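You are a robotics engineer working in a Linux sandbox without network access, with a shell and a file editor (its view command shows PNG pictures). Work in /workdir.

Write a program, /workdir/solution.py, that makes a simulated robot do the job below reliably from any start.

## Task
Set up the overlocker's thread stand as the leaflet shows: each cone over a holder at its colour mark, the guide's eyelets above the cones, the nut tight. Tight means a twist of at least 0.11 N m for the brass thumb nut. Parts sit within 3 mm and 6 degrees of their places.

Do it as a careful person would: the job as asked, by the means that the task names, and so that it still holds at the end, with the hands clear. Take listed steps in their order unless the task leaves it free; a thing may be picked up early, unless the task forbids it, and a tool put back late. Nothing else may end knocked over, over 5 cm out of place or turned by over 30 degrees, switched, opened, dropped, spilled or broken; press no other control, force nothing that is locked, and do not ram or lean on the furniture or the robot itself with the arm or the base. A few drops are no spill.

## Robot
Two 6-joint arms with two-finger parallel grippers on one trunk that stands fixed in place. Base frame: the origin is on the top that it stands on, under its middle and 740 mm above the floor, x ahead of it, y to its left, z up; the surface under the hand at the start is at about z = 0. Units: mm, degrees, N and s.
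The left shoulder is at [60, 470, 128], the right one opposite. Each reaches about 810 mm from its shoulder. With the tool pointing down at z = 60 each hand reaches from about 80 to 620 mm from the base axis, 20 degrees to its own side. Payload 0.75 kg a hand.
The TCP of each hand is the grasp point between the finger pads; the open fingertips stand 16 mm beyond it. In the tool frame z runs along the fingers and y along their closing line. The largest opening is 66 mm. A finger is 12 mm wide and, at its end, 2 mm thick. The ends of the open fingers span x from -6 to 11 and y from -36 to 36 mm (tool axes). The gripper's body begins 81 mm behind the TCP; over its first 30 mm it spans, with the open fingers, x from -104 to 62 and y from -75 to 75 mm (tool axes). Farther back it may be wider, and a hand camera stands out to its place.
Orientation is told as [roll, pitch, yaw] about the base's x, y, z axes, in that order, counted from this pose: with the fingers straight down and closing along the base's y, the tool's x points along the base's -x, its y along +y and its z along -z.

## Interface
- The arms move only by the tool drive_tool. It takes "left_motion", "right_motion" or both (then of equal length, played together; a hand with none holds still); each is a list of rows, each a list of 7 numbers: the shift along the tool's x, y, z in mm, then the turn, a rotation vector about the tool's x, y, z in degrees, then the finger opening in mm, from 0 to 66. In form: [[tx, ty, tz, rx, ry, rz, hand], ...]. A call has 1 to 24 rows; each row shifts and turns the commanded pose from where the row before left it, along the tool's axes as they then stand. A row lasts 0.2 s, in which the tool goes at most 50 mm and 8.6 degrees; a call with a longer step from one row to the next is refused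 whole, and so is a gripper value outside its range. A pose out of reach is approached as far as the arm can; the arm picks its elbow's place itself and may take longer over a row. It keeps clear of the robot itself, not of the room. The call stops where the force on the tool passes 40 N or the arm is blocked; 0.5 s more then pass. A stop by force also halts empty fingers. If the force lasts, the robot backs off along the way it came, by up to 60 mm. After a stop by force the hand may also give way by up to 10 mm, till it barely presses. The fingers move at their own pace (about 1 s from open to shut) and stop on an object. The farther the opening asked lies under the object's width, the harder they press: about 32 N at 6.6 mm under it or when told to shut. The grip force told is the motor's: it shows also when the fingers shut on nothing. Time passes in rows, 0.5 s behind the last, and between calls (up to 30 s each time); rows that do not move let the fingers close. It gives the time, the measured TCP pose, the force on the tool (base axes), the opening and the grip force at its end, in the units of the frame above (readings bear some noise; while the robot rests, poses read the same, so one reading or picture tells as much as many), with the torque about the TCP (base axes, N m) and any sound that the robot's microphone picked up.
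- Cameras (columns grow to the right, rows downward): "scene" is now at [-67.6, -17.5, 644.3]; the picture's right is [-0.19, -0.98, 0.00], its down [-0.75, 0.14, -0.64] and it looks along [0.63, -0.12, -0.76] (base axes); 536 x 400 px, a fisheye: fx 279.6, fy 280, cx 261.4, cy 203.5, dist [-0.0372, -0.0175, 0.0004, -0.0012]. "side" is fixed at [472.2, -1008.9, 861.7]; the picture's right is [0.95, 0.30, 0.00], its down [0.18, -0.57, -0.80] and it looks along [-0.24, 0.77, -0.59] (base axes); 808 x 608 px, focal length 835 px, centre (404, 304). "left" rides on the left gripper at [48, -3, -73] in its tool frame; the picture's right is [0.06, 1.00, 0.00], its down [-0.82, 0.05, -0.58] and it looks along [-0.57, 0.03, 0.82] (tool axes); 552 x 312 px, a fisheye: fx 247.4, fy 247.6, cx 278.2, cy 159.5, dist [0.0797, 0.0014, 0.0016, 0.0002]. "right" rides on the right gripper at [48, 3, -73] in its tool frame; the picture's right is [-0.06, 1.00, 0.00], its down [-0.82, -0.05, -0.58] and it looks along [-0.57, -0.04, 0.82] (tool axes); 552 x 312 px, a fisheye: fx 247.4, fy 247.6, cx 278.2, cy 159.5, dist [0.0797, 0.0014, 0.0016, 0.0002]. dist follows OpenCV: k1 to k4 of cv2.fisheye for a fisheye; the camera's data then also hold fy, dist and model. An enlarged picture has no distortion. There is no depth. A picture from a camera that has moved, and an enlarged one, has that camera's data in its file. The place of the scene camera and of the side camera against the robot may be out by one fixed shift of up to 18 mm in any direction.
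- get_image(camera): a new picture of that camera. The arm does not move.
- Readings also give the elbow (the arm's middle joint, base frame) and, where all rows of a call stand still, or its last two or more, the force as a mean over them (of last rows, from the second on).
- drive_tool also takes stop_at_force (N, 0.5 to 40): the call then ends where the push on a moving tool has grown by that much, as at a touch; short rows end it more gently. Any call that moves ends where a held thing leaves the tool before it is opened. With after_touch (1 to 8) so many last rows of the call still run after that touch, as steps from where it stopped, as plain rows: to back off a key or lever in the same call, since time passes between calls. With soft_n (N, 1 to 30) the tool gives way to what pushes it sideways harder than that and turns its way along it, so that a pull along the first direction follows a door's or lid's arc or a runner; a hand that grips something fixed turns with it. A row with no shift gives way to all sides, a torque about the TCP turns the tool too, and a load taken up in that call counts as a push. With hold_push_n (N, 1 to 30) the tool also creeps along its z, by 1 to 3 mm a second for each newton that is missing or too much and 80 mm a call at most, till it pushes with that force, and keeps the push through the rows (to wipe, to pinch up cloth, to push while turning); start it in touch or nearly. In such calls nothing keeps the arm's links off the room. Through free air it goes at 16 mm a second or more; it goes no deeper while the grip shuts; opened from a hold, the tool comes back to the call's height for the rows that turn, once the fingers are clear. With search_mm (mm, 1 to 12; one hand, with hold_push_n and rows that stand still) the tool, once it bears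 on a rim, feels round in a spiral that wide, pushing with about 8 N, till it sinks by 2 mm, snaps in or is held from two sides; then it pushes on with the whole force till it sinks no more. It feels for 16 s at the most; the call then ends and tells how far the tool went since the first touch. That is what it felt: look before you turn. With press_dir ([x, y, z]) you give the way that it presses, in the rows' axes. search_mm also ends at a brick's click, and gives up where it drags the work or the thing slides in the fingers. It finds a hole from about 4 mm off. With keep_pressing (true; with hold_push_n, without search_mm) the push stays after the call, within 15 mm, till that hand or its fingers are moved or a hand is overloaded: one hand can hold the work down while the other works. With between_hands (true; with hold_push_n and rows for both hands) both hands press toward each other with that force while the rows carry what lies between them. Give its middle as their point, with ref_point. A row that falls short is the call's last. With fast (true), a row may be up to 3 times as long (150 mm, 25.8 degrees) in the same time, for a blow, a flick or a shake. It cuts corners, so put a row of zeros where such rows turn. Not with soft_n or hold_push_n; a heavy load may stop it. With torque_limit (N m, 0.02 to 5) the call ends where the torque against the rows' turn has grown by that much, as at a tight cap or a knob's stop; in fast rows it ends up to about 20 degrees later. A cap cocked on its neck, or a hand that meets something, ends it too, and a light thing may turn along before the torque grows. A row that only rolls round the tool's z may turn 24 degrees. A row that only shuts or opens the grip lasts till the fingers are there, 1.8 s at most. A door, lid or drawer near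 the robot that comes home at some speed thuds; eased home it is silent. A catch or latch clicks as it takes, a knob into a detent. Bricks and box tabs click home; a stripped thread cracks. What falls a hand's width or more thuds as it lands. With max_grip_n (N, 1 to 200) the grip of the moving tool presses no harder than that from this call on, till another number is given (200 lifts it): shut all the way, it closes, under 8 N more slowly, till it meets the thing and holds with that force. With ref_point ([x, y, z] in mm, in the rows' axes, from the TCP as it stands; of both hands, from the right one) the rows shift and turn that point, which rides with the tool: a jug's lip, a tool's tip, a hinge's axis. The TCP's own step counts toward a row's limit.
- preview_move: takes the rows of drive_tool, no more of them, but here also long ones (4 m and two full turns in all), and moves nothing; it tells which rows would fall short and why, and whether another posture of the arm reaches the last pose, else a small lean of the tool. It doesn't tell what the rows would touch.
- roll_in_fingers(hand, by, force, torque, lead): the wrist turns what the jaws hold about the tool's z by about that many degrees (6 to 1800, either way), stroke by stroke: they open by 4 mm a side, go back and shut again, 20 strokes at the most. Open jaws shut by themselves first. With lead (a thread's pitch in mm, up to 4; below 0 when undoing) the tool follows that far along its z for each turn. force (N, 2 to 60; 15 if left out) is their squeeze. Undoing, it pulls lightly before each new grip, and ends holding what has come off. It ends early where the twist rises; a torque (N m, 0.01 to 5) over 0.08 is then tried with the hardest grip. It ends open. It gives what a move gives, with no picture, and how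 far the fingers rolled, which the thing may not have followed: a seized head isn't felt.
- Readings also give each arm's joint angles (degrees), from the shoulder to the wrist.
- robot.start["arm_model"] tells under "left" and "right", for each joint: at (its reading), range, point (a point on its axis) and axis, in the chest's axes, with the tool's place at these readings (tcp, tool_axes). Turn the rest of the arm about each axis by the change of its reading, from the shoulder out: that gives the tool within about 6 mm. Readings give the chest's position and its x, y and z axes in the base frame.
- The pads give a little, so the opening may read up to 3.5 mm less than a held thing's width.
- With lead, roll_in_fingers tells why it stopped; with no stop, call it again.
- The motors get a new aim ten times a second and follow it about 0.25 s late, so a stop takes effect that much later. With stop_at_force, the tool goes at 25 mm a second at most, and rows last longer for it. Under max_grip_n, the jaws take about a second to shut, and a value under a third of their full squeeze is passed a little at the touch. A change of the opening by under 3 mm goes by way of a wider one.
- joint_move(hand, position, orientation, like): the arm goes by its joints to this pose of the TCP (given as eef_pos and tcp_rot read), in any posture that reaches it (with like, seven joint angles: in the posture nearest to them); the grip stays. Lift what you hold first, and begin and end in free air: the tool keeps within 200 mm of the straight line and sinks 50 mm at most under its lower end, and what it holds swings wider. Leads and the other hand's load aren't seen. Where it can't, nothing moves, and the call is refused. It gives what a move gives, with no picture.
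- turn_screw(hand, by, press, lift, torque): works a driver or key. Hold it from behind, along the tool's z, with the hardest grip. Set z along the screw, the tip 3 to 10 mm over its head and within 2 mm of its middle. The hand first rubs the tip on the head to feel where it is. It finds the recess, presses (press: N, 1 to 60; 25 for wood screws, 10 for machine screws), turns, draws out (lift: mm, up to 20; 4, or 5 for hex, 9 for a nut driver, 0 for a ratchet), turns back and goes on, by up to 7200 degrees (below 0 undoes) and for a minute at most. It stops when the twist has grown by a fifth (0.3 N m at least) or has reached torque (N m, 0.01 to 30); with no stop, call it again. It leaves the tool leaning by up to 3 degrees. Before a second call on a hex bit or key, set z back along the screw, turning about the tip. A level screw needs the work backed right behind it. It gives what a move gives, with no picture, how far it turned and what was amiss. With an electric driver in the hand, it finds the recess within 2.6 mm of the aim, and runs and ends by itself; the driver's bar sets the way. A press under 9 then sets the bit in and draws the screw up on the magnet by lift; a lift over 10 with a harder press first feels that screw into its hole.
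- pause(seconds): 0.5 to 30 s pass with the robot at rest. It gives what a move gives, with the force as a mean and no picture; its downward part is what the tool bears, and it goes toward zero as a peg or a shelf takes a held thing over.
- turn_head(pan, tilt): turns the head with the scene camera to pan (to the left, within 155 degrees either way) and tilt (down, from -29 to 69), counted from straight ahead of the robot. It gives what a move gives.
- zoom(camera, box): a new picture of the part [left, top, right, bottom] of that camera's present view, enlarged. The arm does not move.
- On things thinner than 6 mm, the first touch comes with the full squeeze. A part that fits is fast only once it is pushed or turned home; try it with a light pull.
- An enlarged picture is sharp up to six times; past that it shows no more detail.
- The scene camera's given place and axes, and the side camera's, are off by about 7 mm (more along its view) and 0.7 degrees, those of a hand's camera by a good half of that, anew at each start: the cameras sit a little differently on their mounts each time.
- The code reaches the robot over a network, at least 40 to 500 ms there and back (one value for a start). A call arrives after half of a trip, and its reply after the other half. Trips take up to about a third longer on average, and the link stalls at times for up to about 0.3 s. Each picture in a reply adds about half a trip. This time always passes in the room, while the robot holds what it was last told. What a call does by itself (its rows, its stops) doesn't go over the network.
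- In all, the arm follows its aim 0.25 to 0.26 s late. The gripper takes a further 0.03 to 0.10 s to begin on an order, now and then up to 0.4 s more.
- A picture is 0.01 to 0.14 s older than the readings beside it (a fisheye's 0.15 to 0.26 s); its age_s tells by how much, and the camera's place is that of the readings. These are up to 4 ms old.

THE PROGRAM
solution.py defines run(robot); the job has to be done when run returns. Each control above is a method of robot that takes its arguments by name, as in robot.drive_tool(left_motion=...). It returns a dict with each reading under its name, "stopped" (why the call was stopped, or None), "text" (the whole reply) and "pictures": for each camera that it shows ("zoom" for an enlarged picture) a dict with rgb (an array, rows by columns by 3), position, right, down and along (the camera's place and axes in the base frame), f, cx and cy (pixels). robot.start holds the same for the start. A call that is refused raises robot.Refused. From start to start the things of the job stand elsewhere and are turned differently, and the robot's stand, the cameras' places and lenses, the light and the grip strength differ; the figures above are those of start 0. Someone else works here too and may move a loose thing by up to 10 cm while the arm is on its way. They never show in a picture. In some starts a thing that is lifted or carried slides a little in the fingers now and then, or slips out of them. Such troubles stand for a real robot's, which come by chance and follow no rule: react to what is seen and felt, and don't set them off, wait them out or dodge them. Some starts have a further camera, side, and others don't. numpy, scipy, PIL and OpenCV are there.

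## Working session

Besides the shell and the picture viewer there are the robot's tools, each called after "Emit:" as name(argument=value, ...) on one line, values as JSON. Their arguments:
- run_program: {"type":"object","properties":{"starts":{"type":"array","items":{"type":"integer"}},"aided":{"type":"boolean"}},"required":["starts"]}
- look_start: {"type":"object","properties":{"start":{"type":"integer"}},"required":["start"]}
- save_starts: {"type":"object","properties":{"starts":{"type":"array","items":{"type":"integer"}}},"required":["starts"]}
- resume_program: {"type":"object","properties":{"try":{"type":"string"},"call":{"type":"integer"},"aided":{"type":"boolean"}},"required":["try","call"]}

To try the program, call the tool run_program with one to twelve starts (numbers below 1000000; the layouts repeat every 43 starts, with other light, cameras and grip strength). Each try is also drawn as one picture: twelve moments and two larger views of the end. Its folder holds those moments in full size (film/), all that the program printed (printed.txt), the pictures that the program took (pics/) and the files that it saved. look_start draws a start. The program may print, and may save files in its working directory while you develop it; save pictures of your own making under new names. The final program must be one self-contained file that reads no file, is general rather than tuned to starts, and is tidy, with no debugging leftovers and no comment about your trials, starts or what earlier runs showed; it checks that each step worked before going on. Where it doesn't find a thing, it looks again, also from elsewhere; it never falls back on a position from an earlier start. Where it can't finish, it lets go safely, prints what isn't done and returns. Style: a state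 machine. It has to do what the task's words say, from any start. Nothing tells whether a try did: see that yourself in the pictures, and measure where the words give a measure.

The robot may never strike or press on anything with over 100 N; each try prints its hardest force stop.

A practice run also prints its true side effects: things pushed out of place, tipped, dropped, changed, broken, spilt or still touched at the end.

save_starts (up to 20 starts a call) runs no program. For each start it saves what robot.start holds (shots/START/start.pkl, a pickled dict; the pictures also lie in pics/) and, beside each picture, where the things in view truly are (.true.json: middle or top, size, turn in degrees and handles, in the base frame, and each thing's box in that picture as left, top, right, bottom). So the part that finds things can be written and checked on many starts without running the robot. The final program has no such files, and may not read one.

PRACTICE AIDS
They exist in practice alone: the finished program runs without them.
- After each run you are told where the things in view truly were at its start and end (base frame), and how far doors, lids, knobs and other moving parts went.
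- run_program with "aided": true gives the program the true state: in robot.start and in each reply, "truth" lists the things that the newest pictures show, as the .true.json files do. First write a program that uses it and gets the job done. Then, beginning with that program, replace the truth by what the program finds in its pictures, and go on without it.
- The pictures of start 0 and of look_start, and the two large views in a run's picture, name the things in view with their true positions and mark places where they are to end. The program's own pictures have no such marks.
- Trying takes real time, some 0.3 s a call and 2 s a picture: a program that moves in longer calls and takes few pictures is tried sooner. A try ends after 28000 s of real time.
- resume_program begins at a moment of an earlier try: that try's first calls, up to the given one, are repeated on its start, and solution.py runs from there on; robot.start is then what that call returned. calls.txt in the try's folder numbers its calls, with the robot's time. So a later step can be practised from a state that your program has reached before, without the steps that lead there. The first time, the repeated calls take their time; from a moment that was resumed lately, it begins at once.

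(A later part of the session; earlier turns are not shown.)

```bash
cd /workdir && cut -c1-190 $(ls -d runs/*_start57 | tail -1)/log.txt | head -60; echo /workdir/runs/039_start48/ck/503.pkl > resume.txt
```

```text
#366 t0 r0 search
   scene finds#369 cteal []
   scene fallen#373 cteal 2 0.00
   move#375 r 3 [268. -99. 197.] err [-0.1 -0.5  0.1] slack 89 g 65.9
   right fallen#385 cteal 7 0.00
   move#386 r 3 [ 295. -520.  250.] err [ 0.7 -1.1 -0.7] slack 209 g 65.9
   scene finds#389 cteal []
   scene fallen#393 cteal 2 0.32 [312.  16.  17.] axis [-0.02  0.01  1.  ]
   scene finds#396 cteal []
   scene fallen#400 cteal 2 0.41 [555.  16.  36.] axis [-0.03  0.02  1.  ]
   move#402 l 3 [440. 109. 164.] err [ 0.1 -0.2 -0.3] slack 68 g 65.9
   left fallen#417 cteal 7 0.40 [412.  58.  43.] axis [-0.02 -0.01  1.  ]
   polish#418 [412.  58.  43.] [-0.02 -0.01  1.  ] -> 0.00 [412.  58.  43.] [-0.02 -0.01  1.  ]
   polish#419 [ 570. -140.   11.] [0.04 0.45 0.89] -> 0.00 [ 570. -140.   11.] [0.04 0.45 0.89]
   polish#420 [586.  26.  12.] [-0.37  0.27  0.89] -> 0.00 [586.  26.  12.] [-0.37  0.27  0.89]
   move#421 l 3 [295. 520. 250.] err [-0.4 -1.7  1.8] slack 207 g 65.9
   scene finds#424 cteal []
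   scene fallen#428 cteal 2 0.00
   move#430 l 3 [260. 330. 270.] err [-1.4  0.2 -0.3] slack 190 g 65.9
   left finds#432 cteal []
   left fallen#434 cteal 2 0.23 [604.  40.  -6.] axis [0.01 0.02 1.  ]
   move#436 l 3 [430. 260. 270.] err [0.7 2.4 1.1] slack 65 g 65.9
   left finds#440 cteal []
   left fallen#444 cteal 2 0.00
   move#446 l 3 [150. 150. 270.] err [ 0.  -0.2  0.7] slack 131 g 65.9
   left finds#449 cteal []
   left fallen#452 cteal 2 0.35 [579.  23.   1.] axis [ 0. -0.  1.]
   move#454 l 3 [200. 450. 270.] err [-0.3 -0.2  0. ] slack 238 g 65.9
   left finds#456 cteal []
   left fallen#460 cteal 2 0.00
   move#461 l 3 [295. 520. 250.] err [-1.2  1.5 -0.4] slack 208 g 65.9
   move#463 r 3 [ 260. -330.  270.] err [-0.8 -1.4 -0.8] slack 189 g 65.9
   right finds#465 cteal []
   right fallen#468 cteal 2 0.22 [ 574. -152.   -1.] axis [ 0.01 -0.01  1.  ]
   move#470 r 3 [ 430. -260.  270.] err [-0.2 -0.7 -0.1] slack 64 g 65.9
   right finds#474 cteal []
   right fallen#478 cteal 2 0.00
   move#480 r 3 [ 150. -150.  270.] err [ 0.1 -0.8 -0.2] slack 129 g 65.9
   right finds#483 cteal []
   right fallen#487 cteal 2 0.24 [ 605. -133.   62.] axis [-0.99 -0.02 -0.13]
   move#489 r 3 [ 200. -450.  270.] err [-0.1  0.7  0.9] slack 237 g 65.9
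   right finds#491 cteal []
   right fallen#492 cteal 2 0.00
#492 t740 r269 choose
#492 t740 r269 search
   move#493 r 3 [ 295. -520.  250.] err [0.3 0.2 0.2] slack 209 g 65.9
   scene finds#496 cteal []
   scene fallen#500 cteal 2 0.00
   move#502 r 3 [468. -75. 164.] err [-0.7  0.3 -2.8] slack 27 g 65.9
   right fallen#510 cteal 7 0.29 [562.  18.  42.] axis [-0.01 -0.03  1.  ]
   polish#511 [562.  18.  42.] [-0.01 -0.03  1.  ] -> 0.00 [562.  18.  42.] [-0.01 -0.03  1.  ]
   move#512 r 3 [ 295. -520.  250.] err [ 0.1 -0.1  0.2] slack 208 g 65.9
   move#514 l 3 [253. 103. 197.] err [ 0.4 -1.9 -0.3] slack 100 g 65.9
   left fallen#528 cteal 7 0.00
   move#529 l 3 [295. 520. 250.] err [ 0.4 -0.3  0. ] slack 207 g 65.9
   scene finds#532 cteal []
   scene fallen#536 cteal 2 0.39 [248.  70. 100.] axis [ 0.54 -0.83 -0.16]
   scene finds#539 cteal []
   scene fallen#543 cteal 2 0.41 [556.  16.  35.] axis [-0.03  0.01  1.  ]
   scene finds#546 cteal []
```

Emit:
resume_program(try="039_start48", call=503)

```text
start 48: the program ran to its end; ended at 1063 s after 203 calls; force stops 0; side effects: none; picture: runs/044_start48/film.png
truly, at the start (base frame, mm): white cone holder middle [113.0, 281.0, 20.0], turned 122.0 degrees; white cone holder middle [235.0, 441.0, 20.0], turned 15.0 degrees; white cone holder middle [240.0, 300.0, 20.0], turned -36.0 degrees; white cone holder middle [321.0, 328.0, 20.0], turned 135.0 degrees; yellow thread cone middle [390.0, -294.0, 55.0], turned -60.0 degrees; teal thread cone middle [166.0, -210.0, 55.0], turned -112.0 degrees; black thread cone middle [209.0, -383.0, 55.0], turned -53.0 degrees; red thread cone middle [272.0, -195.0, 55.0], turned 72.0 degrees; silver lower mast middle [440.0, 385.0, 59.0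], turned -90.0 degrees; black upper mast middle [440.0, 315.0, 53.0], turned -90.0 degrees; grey thread guide middle [462.0, 9.0, 7.0], turned -86.0 degrees; brass thumb nut middle [431.0, 193.0, 6.0], turned -150.0 degrees; leaflet middle [638.0, 68.0, 133.0], turned -94.0 degrees
truly, at the end (base frame, mm): white cone holder middle [295.0, 167.0, 36.0], turned 144.0 degrees; white cone holder middle [295.0, 90.0, 36.0], turned -36.0 degrees; white cone holder middle [295.0, -67.0, 36.0], turned -42.0 degrees; white cone holder middle [295.0, 12.0, 36.0], turned 70.0 degrees; yellow thread cone middle [296.0, 167.0, 71.0], turned 73.0 degrees; teal thread cone middle [146.0, -26.0, 55.0], turned -113.0 degrees; black thread cone middle [209.0, -383.0, 55.0], turned -53.0 degrees; red thread cone middle [272.0, -195.0, 55.0], turned 72.0 degrees; silver lower mast middle [440.0, 385.0, 59.0], turned -90.0 degrees; black upper mast middle [440.0, 315.0, 53.0], turned -90.0 degrees; grey thread guide middle [462.0, 9.0, 7.0], turned -86.0 degrees; brass thumb nut middle [431.0, 193.0, 6.0], turned -149.0 degrees
#643 fetch: the teal cone is not where it was
#706 end t1063 calls 706 seated 5 troubles {'fetch': 1}
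```

```bash
cd /workdir && cut -c1-190 $(ls -d runs/*_start48 | tail -1)/log.txt | head -60
```

```text
#503 t0 r0 search
   scene finds#506 cteal []
   scene fallen#510 cteal 2 0.00
   move#512 l 3 [258. 132. 210.] err [-0.5 -1.5  0.1] slack 75 g 65.7
   left fallen#525 cteal 7 0.00
   move#526 l 3 [295. 520. 250.] err [1.  0.6 0.1] slack 208 g 65.7
   scene finds#529 cteal []
   scene fallen#533 cteal 2 0.00
   scene finds#536 cteal []
   scene fallen#540 cteal 2 0.33 [273.  35.  18.] axis [-0.   -0.01  1.  ]
   scene finds#543 cteal []
   scene fallen#547 cteal 2 0.33 [254.  49.  55.] axis [-0.07  0.01  1.  ]
   move#549 l 3 [260. 330. 270.] err [-0.1  1.3  0.1] slack 189 g 65.7
   left finds#551 cteal []
   left fallen#554 cteal 2 0.00
   move#556 l 3 [430. 260. 270.] err [-0.1 -0.3 -1.5] slack 67 g 65.7
   left finds#559 cteal []
   left fallen#563 cteal 2 0.00
   move#565 l 3 [150. 150. 270.] err [-2.2 -0.6 -0.7] slack 131 g 65.7
   left finds#569 cteal []
   left fallen#573 cteal 2 0.00
   move#575 l 3 [200. 450. 270.] err [ 0.3 -0.1  0.3] slack 237 g 65.7
   left finds#577 cteal []
   left fallen#580 cteal 2 0.00
   move#581 l 3 [295. 520. 250.] err [0.7 0.9 1.1] slack 207 g 65.7
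   move#583 r 3 [ 260. -330.  270.] err [ 0.4 -1.2 -0.2] slack 179 g 65.7
   right finds#585 cteal []
   right fallen#587 cteal 2 0.16 [417. -45.  42.] axis [-0.02 -0.01  1.  ]
   move#589 r 3 [ 430. -260.  270.] err [-0.4  0.9 -0.2] slack 50 g 65.7
   right finds#594 cteal []
   right fallen#598 cteal 2 0.00
   move#600 r 3 [ 150. -150.  270.] err [-0.5  0.8  0.4] slack 124 g 65.7
   right finds#603 cteal []
   right fallen#607 cteal 2 0.24 [491. -34.  40.] axis [0.01 0.   1.  ]
   move#609 r 3 [ 200. -450.  270.] err [-0.3  0.7 -0.2] slack 230 g 65.7
   right finds#611 cteal []
   right fallen#611 cteal 2 0.00
#611 t899 r187 choose
#611 t899 r187 search
   move#612 r 3 [ 295. -520.  250.] err [-0.1 -0.1 -0.5] slack 197 g 65.7
   scene finds#615 cteal []
   scene fallen#619 cteal 2 0.00
   move#621 l 3 [191.  58. 210.] err [ 0.9 -0.1  0.4] slack 63 g 65.7
   left fallen#636 cteal 7 0.69 [298.  24.  50.] axis [-0.41  0.53  0.74]
   polish#637 [298.  24.  50.] [-0.41  0.53  0.74] -> 0.00 [298.  24.  50.] [-0.41  0.53  0.74]
#637 t916 r251 choose
#637 t916 r255 fetch cteal left lean -27 turn 180 from [298.  24.  50.] to [ 95. 125.   0.] RELAY axis [-0.41  0.53  0.74] -> [0. 0. 1.] pinch [ 0.  0. 57.]
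   move#639 l 3 [260.  68. 177.] err [-0.8 -0.2  0.1] slack 143 g 65.7
   find#641 scteal 0.25 n90 [-2.33  7.82 -5.34  4.82 -1.1   1.94]
   find#643 scteal 0.38 n114 [-19.38  -6.21 -27.65  -2.04  -0.49  -1.93]
PRINT fetch: the teal cone is not where it was
#643 t952 r265 recover
   move#646 l 1 [256.  73. 196.] err [ 0.  -0.7 -2. ] slack 137 g 65.7
   move#647 l 1 [250.  78. 223.] err [ 0.1 -0.9 -2.8] slack 128 g 65.7
#647 t958 r269 survey
   move#648 l 3 [295. 520. 250.] err [-1.3 -1.8  1.4] slack 208 g 65.7
#650 t964 r273 take_stock
   scene finds#652 cteal []
   scene fallen#656 cteal 2 0.00
#656 t964 r286 choose
```

```bash
cd /workdir && ls && wc -l src/*.py && cat build.sh && cat resume.txt 2>/dev/null; grep -n "polish\|FALLEN_SIGMA\|def showing\|def find_fallen\|def seek_fallen\|def seek_near\|def resting" src/*.py
```

```text
P1.pkl
PF.pkl
PF2.pkl
S.pkl
al.py
build.sh
bundle.py
dev.py
ed.py
lint.py
lv.py
mont.py
pics
resume.txt
rough.py
rp.py
runs
shots
solution.py
src
src_old1
src_old2
src_old3
src_old4
src_old5
src_old6
start0
t1.py
t10.py
t11.py
t12.py
t13.py
t2.py
t20.py
t21.py
t22.py
t23.py
t24.py
t3.py
t30.py
t31.py
t32.py
t33.py
t4.py
t40.py
t41.py
t42.py
t5.py
t50.py
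t51.py
t6.py
t60.py
t61.py
t62.py
t63.py
t64.py
t7.py
t70.py
t71.py
t72.py
t73.py
t74.py
t75.py
t76.py
t77.py
t78.py
t79.py
t8.py
t80.py
t9.py
truth.py
v
x
xlib.py
   113 src/a_base.py
   355 src/b_vision.py
   264 src/c_parts.py
    90 src/d_chain.py
   304 src/e_arm.py
   231 src/f_head.py
    69 src/g_hand.py
   312 src/h_plan.py
   172 src/i_scene.py
   554 src/j_job.py
  2464 total
#!/bin/bash
# build.sh [experiment.py]: concatenates the sources (and an experiment that overrides run)
cd /workdir; cat src/*.py $@ > solution.py; python3 -c "import ast;ast.parse(open('solution.py').read())"
/workdir/runs/039_start48/ck/503.pkl
src/b_vision.py:44:    def showing(self, share):
src/c_parts.py:186:    def resting(self, rotation):
src/f_head.py:5:FALLEN_SIGMA = (25, 25, 25, 12, 12, 12)     # how far a fallen part may be off a guess
src/f_head.py:115:            sigma = FALLEN_SIGMA
src/f_head.py:138:    def find_fallen(self, kind, forms, ground, covers):
src/f_head.py:146:    def polish(self, kind, guess, covers):
src/f_head.py:157:                rough = fit(kind.shape, [patch], start, FALLEN_SIGMA, covers, (40, 24, 14)).pose
src/f_head.py:158:                seen = fit(kind.shape, [view], rough, FALLEN_SIGMA, covers, (10, 5, 2.5, 2))
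src/i_scene.py:141:    def seek_near(self, eye, part, place):
src/i_scene.py:150:                fine = self.resting(part.kind, eye.polish(part.kind, rough.pose, self.things()))
src/i_scene.py:156:    def seek_fallen(self, eye, kind, forms, ground):
src/i_scene.py:167:    def resting(self, kind, seen):
```

```bash
cd /workdir && cat src/a_base.py src/b_vision.py
```

```text
"""Sets up an overlocker's thread stand: holders, cones, two masts, the guide and the nut.

The head camera maps the table. The hand cameras then measure, by fitting edge models of the
parts to their pictures, where a part lies, how it sits in the fingers and where its seat is.
Poses are 4x4 matrices; units are mm, degrees and N.
"""
import collections
import contextlib
import copy
import itertools
import math

import cv2
import numpy as np
from scipy.spatial import ConvexHull
from scipy.spatial.transform import Rotation

# ---------------------------------------------------------------------------------- geometry

X_AXIS, Y_AXIS, UP = np.eye(3)
TOOL_DOWN = np.diag([-1.0, 1.0, -1.0])


def vec(*values):
    return np.array(values, float)


def norm(v):
    return float(np.linalg.norm(v))


def unit(v):
    return v / np.maximum(np.linalg.norm(v, axis=-1, keepdims=True), 1e-9)


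def wrap(angle, period=360.0):
    return (angle + period / 2) % period - period / 2


def rot(rotvec):
    return Rotation.from_rotvec(rotvec, degrees=True).as_matrix()


def rotvec(matrix):
    return Rotation.from_matrix(matrix[:3, :3]).as_rotvec(degrees=True)


def pose(position=(0, 0, 0), rotation=np.eye(3)):
    out = np.eye(4)
    out[:3, :3], out[:3, 3] = rotation, position
    return out


def upright(x, y, z=0.0, yaw=0.0):
    return pose((x, y, z), rot(UP * yaw))


def inv(p):
    return pose(-p[:3, :3].T @ p[:3, 3], p[:3, :3].T)


def apply(p, points):
    return np.asarray(points, float) @ p[:3, :3].T + p[:3, 3]


def twist(x):
    """The pose of a shift x[:3] and a rotation vector x[3:]."""
    return pose(x[:3], rot(x[3:]))


def twists(rows):
    """Many twists at once; columns left out are zero."""
    rows = np.pad(rows, ((0, 0), (0, 6 - rows.shape[1])))
    out = np.tile(np.eye(4), (len(rows), 1, 1))
    out[:, :3, :3], out[:, :3, 3] = rot(rows[:, 3:]), rows[:, :3]
    return out


def untwist(p):
    return np.r_[p[:3, 3], rotvec(p)]


def shifted(p, by):
    return pose(p[:3, 3] + by, p[:3, :3])


def backed(tool, distance):
    return tool @ pose((0, 0, -distance))


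def heading(v):
    return math.degrees(math.atan2(v[1], v[0]))


def yaw_of(p):
    return heading(p[:3, 0])


def apart(p, q):
    """The horizontal distance between two poses."""
    return norm((p - q)[:2, 3])


def level(angle):
    """The horizontal unit vector of a heading."""
    return vec(math.cos(math.radians(angle)), math.sin(math.radians(angle)), 0)


def tool_rotation(yaw, lean=0.0):
    """Fingers down, the camera looking toward the heading yaw, the tips swung that way by lean."""
    return rot(UP * yaw) @ rot(-Y_AXIS * lean) @ TOOL_DOWN


# ------------------------------------------------------------------------------------ vision

BRIGHT, EITHER, DARK = 1, 0, -1     # how the inner side of an edge looks against the outer


class View:
    """A picture with its lens. Its frame has x to the right, y down and z along the view."""

    def __init__(self, picture):
        self.rgb = np.asarray(picture["rgb"], np.float32)
        self.size = vec(self.rgb.shape[1], self.rgb.shape[0])
        self.f = vec(picture["f"], picture.get("fy", picture["f"]))
        self.dist = picture["dist"] if picture.get("model") == "fisheye" else None
        self.centre = vec(picture["cx"], picture["cy"]) - 0.5
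        axes = np.array([picture["right"], picture["down"], picture["along"]], float).T
        self.pose = pose(picture["position"], Rotation.from_matrix(axes).as_matrix())
        self.tones = cv2.GaussianBlur(self.rgb, (0, 0), 0.7) + 24.0

    def _bend(self, angle):
        return angle * (1 + sum(k * angle ** (2 * i + 2) for i, k in enumerate(self.dist)))

    def project(self, points):
        flat, depth = points[..., :2], points[..., 2:]
        if self.dist is None:
            return self.centre + self.f * flat / np.maximum(depth, 1e-3)
        radius = np.maximum(np.linalg.norm(flat, axis=-1, keepdims=True), 1e-9)
        angle = np.minimum(np.arctan2(radius, depth), 1.45)
        return self.centre + self.f * flat / radius * self._bend(angle)

    def rays(self, pixels):
        flat = (np.asarray(pixels, float) - self.centre) / self.f
        if self.dist is not None:
            radius = np.maximum(np.linalg.norm(flat, axis=-1, keepdims=True), 1e-9)
            table = np.linspace(0, 1.4, 1400)
            flat = flat / radius * np.tan(np.interp(radius, self._bend(table), table))
        return unit(np.concatenate([flat, np.ones_like(flat[..., :1])], -1))

    def contains(self, pixels, border=3.0):
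        inside = np.all((pixels > border) & (pixels < self.size - 1 - border), axis=-1)
        if self.dist is not None:
            inside &= np.linalg.norm(pixels - self.centre, axis=-1) < 0.5 * self.size[0] - border
        return inside

    def showing(self, share):
        """The same view, whose only edges are those of a map of shares from 0 to 1."""
        view = copy.copy(self)
        view.tones = np.dstack([50 + 200 * cv2.GaussianBlur(np.float32(share), (0, 0), 2)] * 3)
        return view

    @staticmethod
    def sample(image, pixels):
        grid = pixels.reshape(-1, pixels.shape[-2], 2).astype(np.float32)
        out = cv2.remap(image, grid, None, cv2.INTER_LINEAR, borderMode=cv2.BORDER_REPLICATE)
        return out.reshape(pixels.shape[:-1] + image.shape[2:])


class Shape:
    """The visible edges of a rigid part, and the convex solids with which it hides things."""

    def __init__(self, step=2.0):
        self.step = step
        self.straight = []      # point, tangent, normal a, normal b, rounding, tone, crease, weight
        self.lathes = []
        self.solids = []        # plane normals and offsets
        self._table = None

    def line(self, a, b, face_a, face_b, rounding=0.0, tone=EITHER, crease=True, weight=1.0):
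        a, b = np.array(a, float), np.array(b, float)
        count = max(2, round(norm(b - a) / self.step - 0.26))
        for t in (np.arange(count) + 0.5) / count:
            self.straight.append(np.r_[a + t * (b - a), unit(b - a), face_a, face_b,
                                       rounding, tone, crease, weight])

    def rectangle(self, centre, size, tone, weight=1.0):
        """The outline of a mark or a hole on a face that looks up."""
        for side, along, half, span in ((X_AXIS, Y_AXIS, size[0] / 2, size[1] / 2),
                                        (Y_AXIS, X_AXIS, size[1] / 2, size[0] / 2)):
            for out in (side, -side):
                middle, reach = np.array(centre, float) + out * half, along * (span - 0.5)
                self.line(middle - reach, middle + reach, UP, UP + 1e-3 * out, 0, tone, True, weight)

    def box(self, centre, size, rounding=0.0, tone=EITHER, crease=False, weight=1.0, foot=True):
        centre, half = np.array(centre, float), np.array(size, float) / 2
        axes = np.eye(3)
        normals = unit(np.array([n for n in itertools.product((-1, 0, 1), repeat=3)
                                 if 0 < np.count_nonzero(n) <= 1 + (rounding > 0)], float))
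        self.solid(normals, normals @ centre + np.abs(normals) @ (half - rounding) + rounding)
        for i, j, k in ((2, 0, 1), (2, 1, 0), (0, 1, 2)):
            for si, sj in itertools.product((1, -1), repeat=2):
                if weight and (foot or i != 2 or si > 0):
                    a, b = si * axes[i], sj * axes[j]
                    middle = centre + a * (half[i] - rounding) + b * (half[j] - rounding)
                    reach = axes[k] * (half[k] - max(rounding, 0.5))
                    self.line(middle - reach, middle + reach, a, b, rounding, tone, crease, weight)

    def lathe(self, profile, at=(0, 0), tone=EITHER, creases=None, weight=1.0, solid=True):
        """A convex body of revolution: (radius, height) from the foot up.

        creases gives, for a corner of the profile, the tone of the face over it against the one
        under it."""
        profile, at = np.array(profile, float), vec(*at, 0)
        along = np.diff(profile, axis=0)
        normals = np.r_[[[0, -1]], unit(np.c_[along[:, 1], -along[:, 0]]), [[0, 1]]]
        if weight:
            self.lathes.append((profile, normals, at, tone, creases or {}, weight))
        if solid:
            ring = np.array([level(a) for a in range(0, 360, 20)])
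            planes = [[-UP, UP]] + [ring * n[0] + UP * n[1] for n in normals[1:-1]]
            offsets = [[-profile[0, 1], profile[-1, 1]]]
            offsets += [np.full(len(ring), n @ p) for n, p in zip(normals[1:-1], profile)]
            planes = np.concatenate(planes)
            self.solid(planes, np.concatenate(offsets) + planes @ at)

    def circle(self, centre, radius, tone, weight=1.0):
        """The rim of a hole or a spot on a face that looks up."""
        count = max(12, round(2 * math.pi * radius / self.step - 0.26))
        for angle in np.arange(count) * 360 / count:
            out = level(angle)
            self.straight.append(np.r_[centre + radius * out, np.cross(UP, out), UP,
                                       UP + 1e-3 * out, 0, tone, True, weight])

    def hull(self, points):
        planes = np.unique(ConvexHull(points).equations.round(5), axis=0)
        self.solid(planes[:, :3], -planes[:, 3])

    def solid(self, normals, offsets):
        self.solids.append((np.array(normals, float), np.array(offsets, float)))

    def add(self, other, shift=(0, 0, 0), edges=True):
        shift = np.array(shift, float)
        self.solids += [(n, d + n @ shift) for n, d in other.solids]
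        if edges:
            self.straight += [np.r_[row[:3] + shift, row[3:]] for row in other.straight]
            self.lathes += [(p, n, at + shift, *rest) for p, n, at, *rest in other.lathes]
        self._table = None
        return self

    def edges(self, eye):
        """Rows of point, tangent, outward direction, tone and weight (0 where no edge shows)."""
        rows = [self._straight_edges(eye)] if self.straight else []
        for lathe in self.lathes:
            rows += self._lathe_edges(eye, *lathe)
        return np.concatenate(rows)

    def _straight_edges(self, eye):
        if self._table is None:
            self._table = np.array(self.straight)
        point, tangent, a, b, rest = np.split(self._table, [3, 6, 9, 12], axis=1)
        rounding, tone, crease, weight = rest.T
        sight = unit(eye - point)
        sees_a, sees_b = np.sum(sight * a, 1) > 0, np.sum(sight * b, 1) > 0
        outline = sees_a != sees_b
        across = unit(np.cross(tangent, sight))
        across *= np.sign(np.sum(across * (a + b), 1))[:, None]
        out = np.where(outline[:, None], across, unit(b - a))
        point = point + rounding[:, None] * np.where(outline[:, None], across, unit(a + b))
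        facing = np.minimum(np.sum(sight * a, 1), np.sum(sight * b, 1)) > 0.15
        tone = np.where(outline | (np.sum(a * b, 1) > 0.9), tone, EITHER)
        return np.c_[point, tangent, out, tone, weight * (outline | (facing & (crease > 0)))]

    def _lathe_edges(self, eye, profile, normals, at, tone, creases, weight):
        eye, rows = eye - at, []
        for i, (radius, height) in enumerate(profile):
            angles = np.linspace(0, 2 * np.pi, max(12, round(6.3 * radius / self.step)), False)
            ring = np.c_[np.cos(angles), np.sin(angles), 0 * angles]
            point = radius * ring + height * UP
            under, over = (ring * n[0] + UP * n[1] for n in normals[i:i + 2])
            sight = unit(eye - point)
            low, high = np.sum(sight * under, 1), np.sum(sight * over, 1)
            outline = (low > 0) != (high > 0)
            crease = (low > 0.05) & (high > 0.05) & (i in creases)
            rows.append(np.c_[point + at, np.cross(UP, ring),
                              np.where(outline[:, None], under + over, under - over),
                              np.where(outline, tone, creases.get(i, EITHER)),
                              weight * (outline | crease)])
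        for low, high, (out, up) in zip(profile, profile[1:], normals[1:]):
            cosine = (out * low[0] - up * (eye[2] - low[1])) / (out * norm(eye[:2]) + 1e-9)
            count = max(1, round(norm(high - low) / self.step - 0.26))
            line = low + np.outer((np.arange(count) + 0.5) / count, high - low)
            for side in (1, -1):
                ring = level(heading(eye) + side * math.degrees(math.acos(np.clip(cosine, -1, 1))))
                rest = np.r_[out * UP - up * ring, out * ring + up * UP, tone,
                             weight * (abs(cosine) < 0.99)]
                rows.append(np.c_[np.outer(line[:, 0], ring) + np.outer(line[:, 1], UP) + at,
                                  np.tile(rest, (count, 1))])
        return rows

    def hides(self, eye, points, margin):
        """Which points lie behind this shape, grown by margin, for an eye (all in its frame)."""
        hidden = np.zeros(len(points), bool)
        for normals, offsets in self.solids:
            start = normals @ eye - offsets - margin
            rate = (points - eye) @ normals.T
            cross = -start / np.where(np.abs(rate) < 1e-9, 1e-9, rate)
            enter = np.where(rate < 0, cross, 0).max(1)
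            leave = np.where(rate >= 0, cross, 1).min(1)
            hidden |= enter < np.minimum(leave, 1)
        return hidden


class Posed(Shape):
    """A shape at a pose in another frame."""

    def __init__(self, shape, at):
        super().__init__()
        self.shape, self.at = shape, at
        for normals, offsets in shape.solids:
            normals = normals @ at[:3, :3].T
            self.solid(normals, offsets + normals @ at[:3, 3])

    def edges(self, eye):
        rows, turn = self.shape.edges(apply(inv(self.at), eye)), self.at[:3, :3].T
        return np.c_[apply(self.at, rows[:, :3]), rows[:, 3:6] @ turn, rows[:, 6:9] @ turn, rows[:, 9:]]


class Silhouette(Shape):
    """A shape that hides all that is in line with it, even what lies before it."""

    def hides(self, eye, points, margin):
        return super().hides(eye, eye + 4 * (points - eye), margin + 1.5)


class Fit:
    """A fitted pose, with the share of the expected edges that the pictures show there."""

    def __init__(self, where, support=0.0, count=0, information=None):
        self.pose, self.support, self.count, self.information = where, support, count, information


def visible_edges(shape, where, covers, margin):
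    """The edges of a shape at a pose in the camera's frame, less those hidden by the covers."""
    eye = inv(where)[:3, 3]
    rows = shape.edges(eye)
    index = np.flatnonzero(rows[:, 10] > 0)
    rows = rows[index]
    lifted = rows[:, :3] + 0.4 * unit(rows[:, 6:9]) + 1.5 * unit(eye - rows[:, :3])
    shown = ~shape.hides(eye, lifted, -0.1)
    points = apply(where, rows[:, :3])
    for cover, at in covers:
        back = inv(at)
        shown &= ~cover.hides(back[:3, 3], apply(back, points), margin)
    shown &= points[:, 2] > 15
    return rows[shown], index[shown]


def image_edges(view, rows, where):
    """Pixel, outward normal and tangent in a view of each edge sample."""
    pixel = view.project(apply(where, rows[:, :3]))
    tangent = unit(view.project(apply(where, rows[:, :3] + 0.1 * rows[:, 3:6])) - pixel)
    normal = np.c_[-tangent[:, 1], tangent[:, 0]]
    out = view.project(apply(where, rows[:, :3] + 0.1 * unit(rows[:, 6:9]))) - pixel
    return pixel, normal * np.where(np.sum(normal * out, 1) < 0, -1, 1)[:, None], tangent


def edge_strength(step, tone):
    """How well a colour step from inside to outside agrees with the tone of an edge."""
    agrees = (tone == EITHER) | (step[..., 2] * tone < 0)
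    return np.linalg.norm(step, axis=-1) * agrees


def match_edges(view, rows, where, reach):
    """For each sample the pixel of the nearest fitting edge within reach, and its strength."""
    pixel, normal, tangent = image_edges(view, rows, where)
    offsets = np.arange(-reach - 1.5, reach + 1.6, 0.5)
    grid = pixel[:, None] + offsets[:, None] * normal[:, None]
    profile = sum(view.sample(view.tones, grid + k * tangent[:, None]) for k in (-1.2, 0, 1.2)) / 3
    height = edge_strength((profile[:, 4:] - profile[:, :-4]) / 2, rows[:, 9:10])
    strength = height[:, 1:-1] / profile[:, 3:-3].mean(2)
    offsets = offsets[2:-2]
    left, mid, right = height[:, :-2], height[:, 1:-1], height[:, 2:]
    merit = np.sqrt(strength) * ((mid >= left) & (mid > right)) / (1 + (offsets[1:-1] / reach) ** 2)
    best, each = merit.argmax(1), np.arange(len(rows))
    left, mid, right = left[each, best], mid[each, best], right[each, best]
    fine = 0.25 * (left - right) / np.minimum(left - 2 * mid + right, -1e-9)
    found = pixel + (offsets[best + 1] + np.clip(fine, -0.5, 0.5))[:, None] * normal
    return found, strength[each, best] * (merit[each, best] > 0), view.contains(pixel)


def fit(shape, views, guess, sigma, covers=(), reaches=(8, 4, 2.5, 2), start=None):
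    """Refines a shape's pose in the camera's frame on views taken from one place.

    sigma is how far the shape may be off the guess, along and about its own axes."""
    prior = np.diag(1 / np.array(sigma, float) ** 2)
    where = guess if start is None else start
    for reach in reaches:
        rows, _ = visible_edges(shape, where, covers, 1.0 + reach / 4)
        parts, expected = [], 0.0
        for view in views if len(rows) else ():
            found, strength, inside = match_edges(view, rows, where, reach)
            good = inside & (strength > 0.012)
            parts.append(np.c_[rows[good, :6], view.rays(found[good]), strength[good],
                               rows[good, 10], np.full(good.sum(), view.f[0])])
            expected += rows[inside, 10].sum()
        if sum(map(len, parts)) < 8:
            return Fit(where)
        point, tangent, ray, rest = np.split(np.concatenate(parts), [3, 6, 9], axis=1)
        strength, worth, focal = rest.T
        trust = np.minimum(strength / 0.06, 1) * worth
        for width in np.geomspace(reach, max(0.5, reach / 5), 5):
            plane = unit(np.cross(ray @ where[:3, :3], tangent))
            sight = point - inv(where)[:3, 3]
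            scale = focal / np.linalg.norm(sight, axis=1)
            miss = np.sum(plane * sight, 1) * scale
            slope = np.c_[plane, np.radians(np.cross(point, plane))] * scale[:, None]
            weight = trust / (1 + (miss / width) ** 2) ** 2 / max(1.0, reach / 3) ** 2
            information = slope.T @ (slope * weight[:, None]) + prior
            pull = slope.T @ (weight * miss) + prior @ untwist(inv(guess) @ where)
            where = where @ twist(-np.linalg.solve(information, pull))
    close = np.abs(miss) < np.clip(focal / 500, 0.9, 1.5)
    support = np.sum((np.minimum(strength / 0.03, 1) * worth)[close]) / expected
    return Fit(where, float(support), int(close.sum()), information)


def search(shape, views, candidates, covers=(), blur=1.5, keep=3, apart=3.0):
    """The best few of many nearby poses in the camera's frame, by the edges under their outline."""
    candidates = np.asarray(candidates)
    middle = candidates[len(candidates) // 2]
    rows, _ = visible_edges(shape, middle, covers, 2.0)
    if len(rows) < 8:
        return []
    rows = rows[::1 + len(rows) // 220]
    points = np.einsum("cij,nj->cni", candidates[:, :3, :3], rows[:, :3]) + candidates[:, None, :3, 3]
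    score = np.zeros(len(candidates))
    for view in views:
        _, normal, _ = image_edges(view, rows, middle)
        soft = np.log(cv2.GaussianBlur(view.tones, (0, 0), blur))
        pixels, reach = view.project(points), 1.2 * blur * normal
        step = view.sample(soft, pixels + reach) - view.sample(soft, pixels - reach)
        strength = edge_strength(step, rows[:, 9])
        score += (strength / (strength + 0.25) * view.contains(pixels)) @ rows[:, 10]
    best = []
    for i in np.argsort(-score)[:400]:
        if all(np.abs(points[i] - points[j]).max() > apart for j in best):
            best.append(i)
            if len(best) == keep:
                break
    return list(candidates[best])


def around(where, pivot, offsets):
    """Poses near where: shifted and turned by offsets in the frame pivot."""
    return pivot @ twists(offsets) @ inv(pivot) @ where


def grid(*spans):
    """All combinations of offsets, for (half range, step) pairs."""
    return np.array(list(itertools.product(
        *(np.arange(-round(half / step), round(half / step) + 1) * step for half, step in spans))))


def sliding(span, step, turn=0.0, turn_step=1.0):
    """The twists of a thing that is slid and turned on the table."""
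    return grid((span, step), (span, step), (0, 1), (0, 1), (0, 1), (turn, turn_step))
```

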